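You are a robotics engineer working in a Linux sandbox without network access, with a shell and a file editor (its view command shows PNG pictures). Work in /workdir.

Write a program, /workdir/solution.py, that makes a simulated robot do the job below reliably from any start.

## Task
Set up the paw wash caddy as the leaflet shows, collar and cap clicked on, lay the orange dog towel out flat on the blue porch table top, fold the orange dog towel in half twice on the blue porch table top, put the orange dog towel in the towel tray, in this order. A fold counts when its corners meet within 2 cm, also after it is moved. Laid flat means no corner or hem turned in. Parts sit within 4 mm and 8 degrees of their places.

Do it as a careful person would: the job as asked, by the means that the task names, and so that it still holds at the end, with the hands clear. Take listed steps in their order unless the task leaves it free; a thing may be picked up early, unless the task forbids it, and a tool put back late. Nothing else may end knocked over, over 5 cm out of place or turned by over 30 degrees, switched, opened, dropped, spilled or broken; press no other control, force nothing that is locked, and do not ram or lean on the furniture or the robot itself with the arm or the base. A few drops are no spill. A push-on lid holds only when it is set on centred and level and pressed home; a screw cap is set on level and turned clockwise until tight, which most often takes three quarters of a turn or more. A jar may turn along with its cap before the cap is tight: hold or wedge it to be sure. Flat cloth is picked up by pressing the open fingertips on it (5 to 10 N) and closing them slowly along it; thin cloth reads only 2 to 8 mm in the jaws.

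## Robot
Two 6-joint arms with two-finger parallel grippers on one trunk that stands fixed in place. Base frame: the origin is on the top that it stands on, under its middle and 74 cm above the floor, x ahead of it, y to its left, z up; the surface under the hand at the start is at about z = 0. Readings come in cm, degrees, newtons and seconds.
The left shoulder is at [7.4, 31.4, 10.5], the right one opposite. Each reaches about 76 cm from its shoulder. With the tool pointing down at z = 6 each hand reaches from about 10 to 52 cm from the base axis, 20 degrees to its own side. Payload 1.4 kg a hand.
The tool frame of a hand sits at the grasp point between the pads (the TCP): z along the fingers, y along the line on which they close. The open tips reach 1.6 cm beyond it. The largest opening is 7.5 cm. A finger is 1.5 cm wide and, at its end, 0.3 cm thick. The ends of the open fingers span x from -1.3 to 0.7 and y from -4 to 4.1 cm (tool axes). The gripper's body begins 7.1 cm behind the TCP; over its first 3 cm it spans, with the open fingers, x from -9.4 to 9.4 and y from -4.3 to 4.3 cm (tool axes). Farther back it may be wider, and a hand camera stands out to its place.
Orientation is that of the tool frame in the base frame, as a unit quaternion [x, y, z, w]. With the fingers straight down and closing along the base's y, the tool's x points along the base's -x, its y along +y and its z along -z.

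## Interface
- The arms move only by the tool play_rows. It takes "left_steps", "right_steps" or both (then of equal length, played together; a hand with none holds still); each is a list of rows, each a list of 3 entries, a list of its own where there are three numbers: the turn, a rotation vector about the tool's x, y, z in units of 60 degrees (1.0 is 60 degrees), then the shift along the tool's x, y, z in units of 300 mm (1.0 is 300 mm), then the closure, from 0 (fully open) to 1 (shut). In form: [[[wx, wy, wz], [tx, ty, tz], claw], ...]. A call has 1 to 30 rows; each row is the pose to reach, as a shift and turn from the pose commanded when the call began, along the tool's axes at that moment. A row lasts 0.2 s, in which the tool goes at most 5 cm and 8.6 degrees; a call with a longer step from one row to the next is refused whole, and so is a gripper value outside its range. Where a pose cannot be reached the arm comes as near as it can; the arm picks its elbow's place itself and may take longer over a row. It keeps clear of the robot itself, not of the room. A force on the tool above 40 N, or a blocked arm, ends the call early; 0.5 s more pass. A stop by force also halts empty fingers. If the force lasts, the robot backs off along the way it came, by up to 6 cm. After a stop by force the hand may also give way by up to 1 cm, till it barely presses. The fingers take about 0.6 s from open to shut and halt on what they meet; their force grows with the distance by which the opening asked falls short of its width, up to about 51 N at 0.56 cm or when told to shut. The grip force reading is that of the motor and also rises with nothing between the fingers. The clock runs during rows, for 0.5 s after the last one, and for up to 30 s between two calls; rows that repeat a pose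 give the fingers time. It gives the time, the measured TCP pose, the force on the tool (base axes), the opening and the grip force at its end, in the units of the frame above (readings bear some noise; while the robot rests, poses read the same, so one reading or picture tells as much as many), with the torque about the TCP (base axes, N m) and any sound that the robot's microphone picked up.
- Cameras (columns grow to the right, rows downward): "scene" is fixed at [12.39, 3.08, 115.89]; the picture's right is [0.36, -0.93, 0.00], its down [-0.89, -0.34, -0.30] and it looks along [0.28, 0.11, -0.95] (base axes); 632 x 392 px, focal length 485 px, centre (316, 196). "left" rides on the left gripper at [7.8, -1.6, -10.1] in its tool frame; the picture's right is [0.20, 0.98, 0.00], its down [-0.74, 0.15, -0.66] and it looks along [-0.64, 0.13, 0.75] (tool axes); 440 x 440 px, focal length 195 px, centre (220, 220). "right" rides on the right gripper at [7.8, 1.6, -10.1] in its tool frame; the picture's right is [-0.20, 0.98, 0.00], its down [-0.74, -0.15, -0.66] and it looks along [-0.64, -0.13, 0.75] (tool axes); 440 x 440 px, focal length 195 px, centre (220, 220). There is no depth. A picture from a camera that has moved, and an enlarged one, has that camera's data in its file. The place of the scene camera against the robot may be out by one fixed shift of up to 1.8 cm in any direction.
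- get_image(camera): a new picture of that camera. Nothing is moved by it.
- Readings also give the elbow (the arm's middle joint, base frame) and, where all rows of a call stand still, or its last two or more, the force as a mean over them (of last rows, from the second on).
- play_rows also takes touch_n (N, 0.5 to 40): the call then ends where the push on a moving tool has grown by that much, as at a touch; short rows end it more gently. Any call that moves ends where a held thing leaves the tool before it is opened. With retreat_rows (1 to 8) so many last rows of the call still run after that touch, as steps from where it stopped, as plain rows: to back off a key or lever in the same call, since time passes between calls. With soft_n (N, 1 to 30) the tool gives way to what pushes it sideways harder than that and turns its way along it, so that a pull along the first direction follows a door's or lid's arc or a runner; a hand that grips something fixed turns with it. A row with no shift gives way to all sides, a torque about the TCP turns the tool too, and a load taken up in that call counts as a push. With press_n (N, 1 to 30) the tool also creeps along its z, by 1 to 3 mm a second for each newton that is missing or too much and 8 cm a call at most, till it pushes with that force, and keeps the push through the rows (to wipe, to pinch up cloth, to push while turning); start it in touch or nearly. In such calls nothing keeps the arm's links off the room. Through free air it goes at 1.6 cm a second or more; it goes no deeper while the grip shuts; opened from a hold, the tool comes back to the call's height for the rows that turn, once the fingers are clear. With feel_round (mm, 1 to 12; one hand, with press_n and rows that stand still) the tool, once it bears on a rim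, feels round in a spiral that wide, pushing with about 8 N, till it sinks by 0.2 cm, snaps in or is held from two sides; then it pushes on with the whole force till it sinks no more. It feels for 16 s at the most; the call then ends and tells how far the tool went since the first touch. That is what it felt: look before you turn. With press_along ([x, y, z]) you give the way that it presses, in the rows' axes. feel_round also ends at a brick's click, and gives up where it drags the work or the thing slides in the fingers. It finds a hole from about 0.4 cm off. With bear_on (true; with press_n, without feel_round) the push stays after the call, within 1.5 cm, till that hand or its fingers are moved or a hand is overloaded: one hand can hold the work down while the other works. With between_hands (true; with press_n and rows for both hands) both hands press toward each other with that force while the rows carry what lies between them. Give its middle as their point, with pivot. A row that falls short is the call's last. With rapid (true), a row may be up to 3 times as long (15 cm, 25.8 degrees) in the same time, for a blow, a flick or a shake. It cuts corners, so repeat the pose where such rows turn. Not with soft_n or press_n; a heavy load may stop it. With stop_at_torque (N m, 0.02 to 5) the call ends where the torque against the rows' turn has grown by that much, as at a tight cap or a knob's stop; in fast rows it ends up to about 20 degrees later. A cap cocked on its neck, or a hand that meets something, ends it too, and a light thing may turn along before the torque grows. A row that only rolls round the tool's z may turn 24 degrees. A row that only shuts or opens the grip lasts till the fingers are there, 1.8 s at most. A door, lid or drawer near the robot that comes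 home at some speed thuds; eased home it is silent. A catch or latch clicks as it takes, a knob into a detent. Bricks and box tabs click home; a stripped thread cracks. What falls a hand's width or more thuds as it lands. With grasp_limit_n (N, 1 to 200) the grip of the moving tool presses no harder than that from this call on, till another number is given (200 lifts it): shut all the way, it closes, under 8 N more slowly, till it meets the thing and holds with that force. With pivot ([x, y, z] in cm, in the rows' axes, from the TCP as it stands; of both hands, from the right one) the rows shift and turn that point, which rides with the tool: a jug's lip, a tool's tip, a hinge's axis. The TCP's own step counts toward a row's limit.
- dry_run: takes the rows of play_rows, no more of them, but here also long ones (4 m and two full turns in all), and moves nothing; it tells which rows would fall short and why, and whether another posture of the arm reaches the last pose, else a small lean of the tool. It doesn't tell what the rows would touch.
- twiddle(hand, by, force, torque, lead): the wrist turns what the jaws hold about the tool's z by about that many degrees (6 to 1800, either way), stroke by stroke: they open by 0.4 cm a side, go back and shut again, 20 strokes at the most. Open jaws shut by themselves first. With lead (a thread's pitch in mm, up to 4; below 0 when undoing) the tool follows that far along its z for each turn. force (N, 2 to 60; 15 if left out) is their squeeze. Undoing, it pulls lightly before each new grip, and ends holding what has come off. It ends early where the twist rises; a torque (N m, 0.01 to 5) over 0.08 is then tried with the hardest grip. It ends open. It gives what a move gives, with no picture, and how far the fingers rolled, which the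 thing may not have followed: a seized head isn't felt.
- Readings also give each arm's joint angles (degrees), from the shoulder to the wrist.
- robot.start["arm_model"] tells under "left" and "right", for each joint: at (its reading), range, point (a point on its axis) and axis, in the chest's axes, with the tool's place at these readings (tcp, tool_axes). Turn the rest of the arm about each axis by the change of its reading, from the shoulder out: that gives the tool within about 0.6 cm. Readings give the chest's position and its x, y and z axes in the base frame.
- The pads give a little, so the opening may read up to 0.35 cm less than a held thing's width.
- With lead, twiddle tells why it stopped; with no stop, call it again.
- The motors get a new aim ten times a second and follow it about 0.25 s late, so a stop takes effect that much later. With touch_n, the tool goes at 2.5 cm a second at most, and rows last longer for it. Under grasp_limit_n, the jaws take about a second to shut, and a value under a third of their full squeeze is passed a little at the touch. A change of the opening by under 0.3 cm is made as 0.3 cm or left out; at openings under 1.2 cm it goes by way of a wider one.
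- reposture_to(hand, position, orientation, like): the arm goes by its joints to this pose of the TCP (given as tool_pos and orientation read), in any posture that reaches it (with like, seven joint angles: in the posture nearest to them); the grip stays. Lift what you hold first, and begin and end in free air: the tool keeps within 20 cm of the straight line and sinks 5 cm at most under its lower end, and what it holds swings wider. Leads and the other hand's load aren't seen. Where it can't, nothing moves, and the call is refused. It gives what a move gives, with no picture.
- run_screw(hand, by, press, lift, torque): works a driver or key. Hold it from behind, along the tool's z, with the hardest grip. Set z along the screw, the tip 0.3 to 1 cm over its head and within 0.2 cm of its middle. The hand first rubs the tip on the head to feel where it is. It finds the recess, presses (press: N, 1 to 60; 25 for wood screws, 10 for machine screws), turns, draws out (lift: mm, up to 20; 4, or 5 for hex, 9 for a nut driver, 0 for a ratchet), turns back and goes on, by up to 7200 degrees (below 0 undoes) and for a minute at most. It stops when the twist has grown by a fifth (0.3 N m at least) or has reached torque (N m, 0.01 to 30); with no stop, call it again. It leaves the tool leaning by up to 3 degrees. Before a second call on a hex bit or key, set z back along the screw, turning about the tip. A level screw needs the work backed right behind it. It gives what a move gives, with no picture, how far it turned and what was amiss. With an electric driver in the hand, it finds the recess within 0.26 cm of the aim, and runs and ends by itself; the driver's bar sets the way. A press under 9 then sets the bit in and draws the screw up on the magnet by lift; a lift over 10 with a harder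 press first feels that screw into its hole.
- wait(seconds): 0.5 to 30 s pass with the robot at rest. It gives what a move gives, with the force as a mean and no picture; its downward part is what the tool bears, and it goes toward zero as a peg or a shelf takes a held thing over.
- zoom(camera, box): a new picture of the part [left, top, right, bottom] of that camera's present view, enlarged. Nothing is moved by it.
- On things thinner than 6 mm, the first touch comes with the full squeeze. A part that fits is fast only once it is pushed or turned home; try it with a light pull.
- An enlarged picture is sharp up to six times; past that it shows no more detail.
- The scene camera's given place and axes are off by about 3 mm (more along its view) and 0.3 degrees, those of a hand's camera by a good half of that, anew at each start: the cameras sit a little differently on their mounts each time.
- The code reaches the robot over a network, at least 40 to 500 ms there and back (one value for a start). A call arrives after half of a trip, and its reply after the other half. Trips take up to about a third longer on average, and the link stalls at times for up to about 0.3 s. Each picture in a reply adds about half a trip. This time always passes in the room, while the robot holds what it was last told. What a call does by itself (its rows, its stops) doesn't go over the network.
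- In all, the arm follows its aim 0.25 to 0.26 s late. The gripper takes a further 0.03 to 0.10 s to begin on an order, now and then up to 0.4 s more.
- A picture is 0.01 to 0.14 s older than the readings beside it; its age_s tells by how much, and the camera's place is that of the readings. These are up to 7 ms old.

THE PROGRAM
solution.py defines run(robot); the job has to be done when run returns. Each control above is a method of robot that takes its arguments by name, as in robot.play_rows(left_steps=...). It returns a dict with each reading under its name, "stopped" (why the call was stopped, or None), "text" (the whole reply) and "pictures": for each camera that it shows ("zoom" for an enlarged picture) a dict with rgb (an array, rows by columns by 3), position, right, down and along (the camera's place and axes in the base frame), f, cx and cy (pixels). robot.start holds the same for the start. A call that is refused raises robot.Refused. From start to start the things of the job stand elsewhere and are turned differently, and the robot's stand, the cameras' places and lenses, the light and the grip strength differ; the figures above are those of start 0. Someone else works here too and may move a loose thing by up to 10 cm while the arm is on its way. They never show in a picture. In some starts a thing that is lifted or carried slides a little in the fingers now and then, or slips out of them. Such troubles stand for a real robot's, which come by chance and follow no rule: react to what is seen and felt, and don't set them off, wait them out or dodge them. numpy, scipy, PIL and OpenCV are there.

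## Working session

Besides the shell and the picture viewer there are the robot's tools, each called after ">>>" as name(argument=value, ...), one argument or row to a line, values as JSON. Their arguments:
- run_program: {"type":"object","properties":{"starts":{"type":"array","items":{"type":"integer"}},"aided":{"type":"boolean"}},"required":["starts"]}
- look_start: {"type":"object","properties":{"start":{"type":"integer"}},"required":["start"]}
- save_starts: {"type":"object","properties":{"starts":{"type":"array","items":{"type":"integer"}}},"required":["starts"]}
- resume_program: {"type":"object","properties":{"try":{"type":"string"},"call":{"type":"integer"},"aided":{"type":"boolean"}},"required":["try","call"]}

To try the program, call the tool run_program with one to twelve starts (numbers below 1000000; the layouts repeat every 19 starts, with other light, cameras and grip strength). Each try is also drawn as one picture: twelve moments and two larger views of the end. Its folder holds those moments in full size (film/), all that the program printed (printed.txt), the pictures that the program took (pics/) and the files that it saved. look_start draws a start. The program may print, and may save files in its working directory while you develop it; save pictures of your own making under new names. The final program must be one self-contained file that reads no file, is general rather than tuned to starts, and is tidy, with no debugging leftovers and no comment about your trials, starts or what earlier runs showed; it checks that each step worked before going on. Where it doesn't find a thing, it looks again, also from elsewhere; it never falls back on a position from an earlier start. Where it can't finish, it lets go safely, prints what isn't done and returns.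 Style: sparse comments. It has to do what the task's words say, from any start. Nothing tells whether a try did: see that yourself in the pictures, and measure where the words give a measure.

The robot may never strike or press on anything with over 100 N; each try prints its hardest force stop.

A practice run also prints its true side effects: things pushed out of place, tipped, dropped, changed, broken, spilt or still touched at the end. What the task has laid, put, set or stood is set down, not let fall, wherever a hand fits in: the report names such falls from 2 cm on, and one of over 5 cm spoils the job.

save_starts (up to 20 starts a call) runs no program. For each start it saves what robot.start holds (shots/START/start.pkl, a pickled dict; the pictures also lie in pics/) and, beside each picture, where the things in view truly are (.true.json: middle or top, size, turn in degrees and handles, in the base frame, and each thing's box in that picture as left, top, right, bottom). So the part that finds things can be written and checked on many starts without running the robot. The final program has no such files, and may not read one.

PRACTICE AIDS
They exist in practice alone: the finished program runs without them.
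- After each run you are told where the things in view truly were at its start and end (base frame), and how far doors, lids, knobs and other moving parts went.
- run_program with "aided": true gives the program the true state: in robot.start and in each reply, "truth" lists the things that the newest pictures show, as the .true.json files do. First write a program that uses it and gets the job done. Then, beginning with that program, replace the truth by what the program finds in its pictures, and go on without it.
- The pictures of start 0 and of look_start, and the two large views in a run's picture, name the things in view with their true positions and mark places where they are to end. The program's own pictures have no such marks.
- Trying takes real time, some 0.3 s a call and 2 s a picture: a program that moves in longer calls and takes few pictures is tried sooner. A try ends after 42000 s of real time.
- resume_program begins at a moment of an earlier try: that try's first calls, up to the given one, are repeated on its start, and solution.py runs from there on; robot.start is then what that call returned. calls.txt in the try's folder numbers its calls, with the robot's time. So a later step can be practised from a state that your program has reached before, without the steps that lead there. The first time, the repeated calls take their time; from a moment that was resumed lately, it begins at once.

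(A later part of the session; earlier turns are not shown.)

```bash
cd /workdir && ls && wc -l src/*
```

```text
pics
queue.txt
runs
shots
solution.py
src
start0
tools
v
   142 src/a_geom.py
   264 src/b_arm.py
    59 src/c_edges.py
   167 src/d_caddy.py
   154 src/dbg.py
   132 src/e_parts.py
   162 src/f_find.py
   148 src/g_towel.py
   255 src/m_job.py
   511 src/n_fit.py
   214 src/p_cloth.py
   170 src/q_spread.py
   258 src/r_fold.py
    29 src/s_run.py
  2665 total
```

```bash
cd /workdir && cat src/a_geom.py src/b_arm.py
```

```text
"""Sets up the paw wash caddy, then spreads and folds the dog towel and puts it in its tray."""
import collections
import copy
import itertools

import cv2
import numpy as np
from scipy import ndimage
from scipy.optimize import least_squares
from scipy.spatial.transform import Rotation

UP = np.array([0.0, 0.0, 1.0])


class Failed(Exception):
    pass


def vec(*v):
    return np.array(v, float)


def unit(v):
    return v / (np.linalg.norm(v, axis=-1, keepdims=True) + 1e-12)


def turn(w):
    """Rotation matrix of a rotation vector (radians)."""
    return cv2.Rodrigues(np.asarray(w, float))[0]


def about(axis, deg):
    return turn(unit(axis) * np.radians(deg))


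def turn_of(R):
    return Rotation.from_matrix(R).as_rotvec()


def frame(p, R):
    T = np.eye(4)
    T[:3, :3], T[:3, 3] = R, p
    return T


def upright(p):
    return frame(p, np.eye(3))


def twist(x):
    return frame(x[:3], turn(x[3:6]))


def inv(T):
    return frame(-T[:3, :3].T @ T[:3, 3], T[:3, :3].T)


def apply(T, X):
    return np.asarray(X, float) @ T[:3, :3].T + T[:3, 3]


def shifted(T, d):
    return frame(T[:3, 3] + d, T[:3, :3])


def blend(A, B, t):
    R = turn(t * turn_of(B[:3, :3] @ A[:3, :3].T)) @ A[:3, :3]
    return frame(A[:3, 3] + t * (B[:3, 3] - A[:3, 3]), R)


def gap(A, B):
    """Distance (cm) and angle (degrees) between two poses."""
    return np.linalg.norm(A[:3, 3] - B[:3, 3]), np.degrees(np.linalg.norm(turn_of(A[:3, :3].T @ B[:3, :3])))


def heading(v):
    return np.degrees(np.arctan2(v[1], v[0]))


def toward(deg):
    return vec(np.cos(np.radians(deg)), np.sin(np.radians(deg)), 0)


def wrap(deg, period=360):
    return (deg + period / 2) % period - period / 2


def hand_pose(p, yaw, pitch, roll=0.0):
    """Fingers down, leaning by pitch toward the heading yaw, then rolled about themselves."""
    y, t, r = np.radians([yaw, pitch, roll])
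    return frame(p, turn([0, 0, y]) @ turn([0, -t, 0]) @ np.diag([-1.0, 1, -1]) @ turn([0, 0, r]))


def tip_pose(p, R):
    """The hand's pose, turned by R, that has its fingertips over p and their lowest corners at its height."""
    return frame(p - R @ vec(-0.3, 0, 1.6) + 0.8 * abs(R[2, 0]) * UP, R)


class View:
    """A picture with its camera; T maps camera axes (right, down, along) to the room."""

    def __init__(self, rgb, T, f, c):
        self.rgb, self.T, self.f, self.c = rgb, T, f, np.asarray(c, float)

    @classmethod
    def of(cls, pic):
        R = Rotation.from_matrix(np.array([pic['right'], pic['down'], pic['along']], float).T).as_matrix()
        return cls(np.asarray(pic['rgb']), frame(pic['position'], R), pic['f'], (pic['cx'] - 0.5, pic['cy'] - 0.5))

    def at(self, T):
        return View(self.rgb, T, self.f, self.c)

    @property
    def eye(self):
        return self.T[:3, 3]

    def project(self, X):
        d = (np.asarray(X, float) - self.eye) @ self.T[:3, :3]
        return self.c + self.f * d[..., :2] / np.maximum(d[..., 2:], 0.1)

    def ray(self, uv):
        d = (np.asarray(uv, float) - self.c) / self.f
        return np.concatenate([d, np.ones_like(d[..., :1])], -1) @ self.T[:3, :3].T

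    def on_plane(self, uv, z):
        d = self.ray(uv)
        return self.eye + d * ((z - self.eye[2]) / np.minimum(d[..., 2:], -1e-3))

    def inside(self, uv, margin=1.0):
        h, w = self.rgb.shape[:2]
        return ((uv[..., 0] > margin) & (uv[..., 0] < w - 1 - margin)
                & (uv[..., 1] > margin) & (uv[..., 1] < h - 1 - margin))


def sample(img, uv):
    """Bilinear look-up of img at an array of (column, row) points."""
    flat = np.asarray(uv, np.float32).reshape(-1, 2)
    n = len(flat)
    grid = np.zeros((n // 1000 + 1, 1000, 2), np.float32)
    grid.reshape(-1, 2)[:n] = np.clip(flat, -1e4, 1e4)
    out = cv2.remap(img, grid, None, cv2.INTER_LINEAR, borderMode=cv2.BORDER_REPLICATE)
    return out.reshape((-1,) + img.shape[2:])[:n].reshape(np.shape(uv)[:-1] + img.shape[2:])
JOINTS = [0, 1, 3, 4, 5, 6]
DRAG = vec(0.18, 1.0, 0.7, 0.7, 0.5, 0.45)
STIFFNESS = np.radians([80, 80, 80, 10, 10, 10])
RUN_UP = vec(0.5, 0.9, 0.9, 1.0, 0.9, 1.0)
OPEN = 7.5
DEG6 = vec(1, 1, 1, *np.radians([1, 1, 1]))


class Arm:
    """Kinematics and state of one arm. `errors` holds base shift, joint offsets and camera shift."""

    def __init__(self, side, start):
        self.side = side
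        self.out = 1 if side == 'left' else -1
        m = start['arm_model'][side]
        chest = np.array(start['chest position'], float)
        self.zero = np.array(m['at'], float)[JOINTS]
        self.range = np.array(m['range'], float)[JOINTS]
        self.points = np.array(m['point'], float)[JOINTS] + chest
        self.axes = unit(np.array(m['axis'], float)[JOINTS])
        self.tool = frame(m['tcp'] + chest, Rotation.from_matrix(np.array(m['tool_axes']).T).as_matrix())
        self.base = self.points[0] * [1, 1, 0]
        self.errors = np.zeros(18)
        self.claw = 0.0
        self.lag = np.array([-DRAG, DRAG])
        self.update(start)
        self.aim = self.q.copy()
        self.synced = False
        self.mount = inv(self.read) @ View.of(start['pictures'][side]).T

    def update(self, reply):
        s = self.side
        self.read = frame(reply[s + '_tool_pos'], Rotation.from_quat(reply[s + '_orientation']).as_matrix())
        rounded = np.array(reply[s + '_joint angles'], float)[JOINTS]
        exact = self.solve(self.read, rounded)
        self.q = rounded if exact is None else (rounded + exact) / 2
        self.force = np.array(reply[s + '_contact_force'], float)
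        self.opening = reply[s + '_opening']

    def chain(self, q):
        R, t, points, axes = np.eye(3), np.zeros(3), [], []
        for point, axis, a in zip(self.points, self.axes, np.radians(q - self.zero)):
            points.append(R @ point + t)
            axes.append(R @ axis)
            Q = turn(axis * a)
            R, t = R @ Q, R @ (point - Q @ point) + t
        return frame(t, R) @ self.tool, np.array(points), np.array(axes)

    def solve(self, T, q):
        q = np.array(q, float)
        for _ in range(20):
            now, points, axes = self.chain(q)
            e = np.r_[T[:3, 3] - now[:3, 3], 20 * turn_of(T[:3, :3] @ now[:3, :3].T)]
            if np.abs(e).max() < 2e-3:
                return q
            J = np.vstack([np.cross(axes, now[:3, 3] - points).T, 20 * axes.T])
            step = np.linalg.solve(J.T @ J + 0.05 * np.eye(6), J.T @ e)
            q += np.degrees(step * min(1, 0.5 / np.abs(step).max()))
        return None

    def stand(self, errors):
        return frame(self.base, np.eye(3)) @ twist(errors[:6] * DEG6) @ frame(-self.base, np.eye(3))

    def pose(self, q=None, errors=None):
        """Where the tool truly is at these readings."""
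        errors = self.errors if errors is None else errors
        return self.stand(errors) @ self.chain((self.q if q is None else q) + errors[6:12])[0]

    def lens(self, errors=None):
        return self.mount @ twist((self.errors if errors is None else errors)[12:] * DEG6)

    def camera(self, q=None, errors=None):
        return self.pose(q, errors) @ self.lens(errors)

    def ik(self, T, near=None, margin=3.5):
        """Readings at which the tool truly has this pose, or None."""
        if near is None:
            bearing = heading(T[:3, 3] - self.base)
            near = vec(self.axes[0, 2] * bearing, 30, 85, 45, 90, 0)
            for roll in (0, 70, -70):
                q = self.ik(T, near + [0, 0, 0, 0, 0, roll], margin)
                if q is not None:
                    return q
            return None
        q = self.solve(inv(self.stand(self.errors)) @ T, near + self.errors[6:12])
        if q is None:
            return None
        q -= self.errors[6:12]
        return q if (q > self.range[:, 0] + margin).all() and (q < self.range[:, 1] - margin).all() else None

    def trail(self, way):
        """How far each joint stays behind its aim when it moves this way (1 or -1)."""
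        return np.where(way > 0, self.lag[1], self.lag[0])

    def learn(self, way):
        """Takes the present lag as that of the joints that have just come this way (0: unknown)."""
        lag = np.clip(self.aim - self.q, -2.5 * DRAG - 0.3, 2.5 * DRAG + 0.3)
        change = np.where(way == 0, 0, lag - self.trail(way))
        self.lag = self.lag + change * np.where([way < 0, way > 0], 1.0, 0.5)
        middle = self.lag.mean(0)
        half = np.clip((self.lag[1] - self.lag[0]) / 2, 0.6 * DRAG, 1.6 * DRAG)
        middle = np.where(way == 0, middle, lag - way * half)
        self.lag = np.array([middle - half, middle + half])

    def jacobian(self, q, point):
        """Shift (cm) and turn (degrees) of a point of the room that rides with the tool, per degree."""
        _, points, axes = self.chain(q + self.errors[6:12])
        stand = self.stand(self.errors)
        axes = axes @ stand[:3, :3].T
        return np.vstack([np.radians(1) * np.cross(axes, point - apply(stand, points)).T, axes.T])

    def strain(self, q, point, force):
        """How far the aim has to lie beyond q for the tool to exert this force at that point."""
        return self.jacobian(q, point)[:3].T @ force / np.radians(100) / STIFFNESS

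    def bearing(self, p):
        return heading(p - self.base)

    def links(self, q=None):
        """Balls (centres, radii) that wrap the arm up to the wrist."""
        P = apply(self.stand(self.errors), self.chain((self.q if q is None else q) + self.errors[6:12])[1])
        P[0, 2] = 0
        balls = [(a + t * (b - a), r) for a, b, r in zip(P[:-1], P[1:], (5, 5, 6, 4.5, 4.5))
                 for t in np.linspace(0, 1, int(np.linalg.norm(b - a) / 3) + 2)]
        return np.array([c for c, _ in balls]), np.array([r for _, r in balls], float)


def hand_shape(opening):
    """Balls (centres in tool axes, radii) that wrap the fingers and the gripper's body."""
    balls = []
    for z in np.arange(1.2, -6.1, -0.8):
        thick = np.interp(-z, [-1.6, 5.5], [0.2, 1.15])
        heel = np.interp(-z, [-1.6, 2.5, 4, 5.2], [-1.1, -5, -6.5, -9.4])
        for x in np.linspace(0.5 - thick, heel + thick, int((0.5 - heel) / 1.2) + 2):
            balls += [(x, s * (opening / 2 + thick), z, thick + 0.15) for s in (1, -1)]
    balls += [(x, y, -7.4, 1.4) for x in np.linspace(-8.2, -0.6, 5) for y in np.linspace(-4, 4, 5)]
    balls += [(-4.4, 0, z, 3.3) for z in (-10, -13, -16)]
    balls = np.array(balls)
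    return balls[:, :3], balls[:, 3]


def hand_balls(arm, opening):
    centres, radii = hand_shape(opening)
    eye = arm.mount[:3, 3] - 1.1 * arm.mount[:3, 2]
    rod = [eye + t * (vec(-2, 0, -12) - eye) for t in (0, 0.25, 0.45, 0.65, 0.85)]
    return np.vstack([centres, rod]), np.r_[radii, 1.9, 1, 1, 1, 1]


class Body:
    """Both arms, moved through rows that are worked out in joint angles."""

    def __init__(self, robot):
        self.robot = robot
        self.left, self.right = Arm('left', robot.start), Arm('right', robot.start)
        self.arms = (self.left, self.right)
        self.heard = ''

    def call(self, name, **args):
        try:
            reply = getattr(self.robot, name)(**args)
        except self.robot.Refused as why:
            raise Failed(f'{name} was refused: {why}')
        for arm in self.arms:
            if arm.side + '_tool_pos' in reply:
                arm.update(reply)
        self.heard += str(reply.get('heard', ''))
        dbg_call(self, name, args, reply)  #DBG
        return reply

    def sync(self, arm):
        """After a stop the commanded pose is unknown: command one outright."""
        aim = np.clip(arm.aim, arm.range[:, 0] + 2, arm.range[:, 1] - 2)
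        T = arm.chain(aim)[0]
        try:
            self.call('reposture_to', hand=arm.side, position=T[:3, 3].tolist(),
                      orientation=Rotation.from_matrix(T[:3, :3]).as_quat().tolist(),
                      like=np.insert(arm.q, 2, 0).tolist())
        except Failed as why:
            dbg('no sync', why)  #DBG
            return
        arm.aim, arm.synced = aim, True

    def play(self, paths, claws=None, **options):
        """paths: {arm: joint angles, one set a row}. Returns the last reply; ends at a stop."""
        n = max(len(p) for p in paths.values())
        claws = {arm: np.atleast_1d((claws or {}).get(arm, arm.claw)) for arm in paths}
        for first in range(0, n, 30):
            args = dict(options)
            for arm, path in paths.items():
                part, shut = ([rows[min(k, len(rows) - 1)] for k in range(first, min(n, first + 30))]
                              for rows in (path, claws[arm]))
                back = inv(arm.chain(arm.aim)[0])
                steps = [back @ arm.chain(q)[0] for q in part]
                args[arm.side + '_steps'] = [[(np.degrees(turn_of(D[:3, :3])) / 60).tolist(),
                                              (D[:3, 3] / 30).tolist(), float(c)] for D, c in zip(steps, shut)]
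                arm.aim, arm.claw = np.array(part[-1]), shut[-1]
            reply = self.call('play_rows', **args)
            short = any('out of reach' in key for key in reply)
            if reply['stopped'] or short or 'press_n' in options:
                for arm in paths:
                    arm.aim, arm.synced = arm.q.copy(), False
                reply['stopped'] = reply['stopped'] or (short and 'out of reach') or None
                break
        return reply

    @staticmethod
    def split(arm, stops, speed):
        """Rows through these joint angles, at most `speed` cm each."""
        rows, last = [], arm.aim
        for q in stops:
            far, angle = gap(arm.chain(last)[0], arm.chain(q)[0])
            swing = np.abs(q - last).max()
            n = int(max(far / speed, angle / min(6.0, 3 * speed), swing / min(5.0, 3 * speed))) + 1
            rows += [last + (q - last) * k / n for k in range(1, n + 1)]
            last = q
        return rows

    @staticmethod
    def line(arm, poses, step=2.0, begin=None):
        """Joint angles along straight lines through true poses."""
        q = arm.q if begin is None else begin
        last, out = arm.pose(q), []
        for T in poses:
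            far, angle = gap(last, T)
            n = int(max(far / step, angle / 6)) + 1
            for k in range(1, n + 1):
                q = arm.ik(blend(last, T, k / n), q, margin=2.5 if k == n else 0.5)
                if q is None:
                    raise Failed(f'the {arm.side} hand cannot reach {np.round(T[:3, 3])}')
                out.append(q)
            last = T
        return out

    @staticmethod
    def lead(arm, path):
        """Adds to a path what each joint needs to overcome its friction."""
        out, last, ahead = [], arm.q, np.clip(arm.aim - arm.q, *arm.lag)
        for q in path:
            ahead = np.clip(ahead + 12 * DRAG * (q - last), *arm.lag)
            out.append(np.clip(q + ahead, arm.range[:, 0] + 1.2, arm.range[:, 1] - 1.2))
            last = q
        return out

    def follow(self, arm, path, speed=3.0, claw=None, **options):
        rows = self.split(arm, self.lead(arm, path), speed)
        return self.play({arm: rows}, None if claw is None else {arm: claw}, **options)

    def move(self, arm, *poses, speed=3.0, claw=None, **options):
        return self.follow(arm, self.line(arm, poses, 0.8 * speed), speed, claw, **options)

    def arrive(self, arm, T, away):
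        """Backs off toward `away` and comes to T in one run of every joint, so that their lag repeats."""
        back, goal = self.line(arm, [shifted(T, away), T], 99)[-2:]
        way = np.where(goal >= back, 1, -1)
        back = goal - way * np.maximum(np.abs(goal - back), RUN_UP)
        aims = [back + arm.trail(np.where(way * (back - arm.q) < 0, -way, way)), back + arm.trail(way), goal + arm.trail(way)]
        rows = self.split(arm, aims[:1], 1.5) + aims[:1] + [aims[1] + t * (aims[2] - aims[1]) for t in (0.25, 0.5, 0.75, 1, 1, 1)]
        reply = self.play({arm: rows})
        if not reply['stopped']:
            arm.learn(way)
        return reply

    def grip(self, arm, width, rows=3, **options):
        return self.play({arm: [arm.aim] * rows}, {arm: float(np.clip(1 - width / OPEN, 0, 1))}, **options)
```

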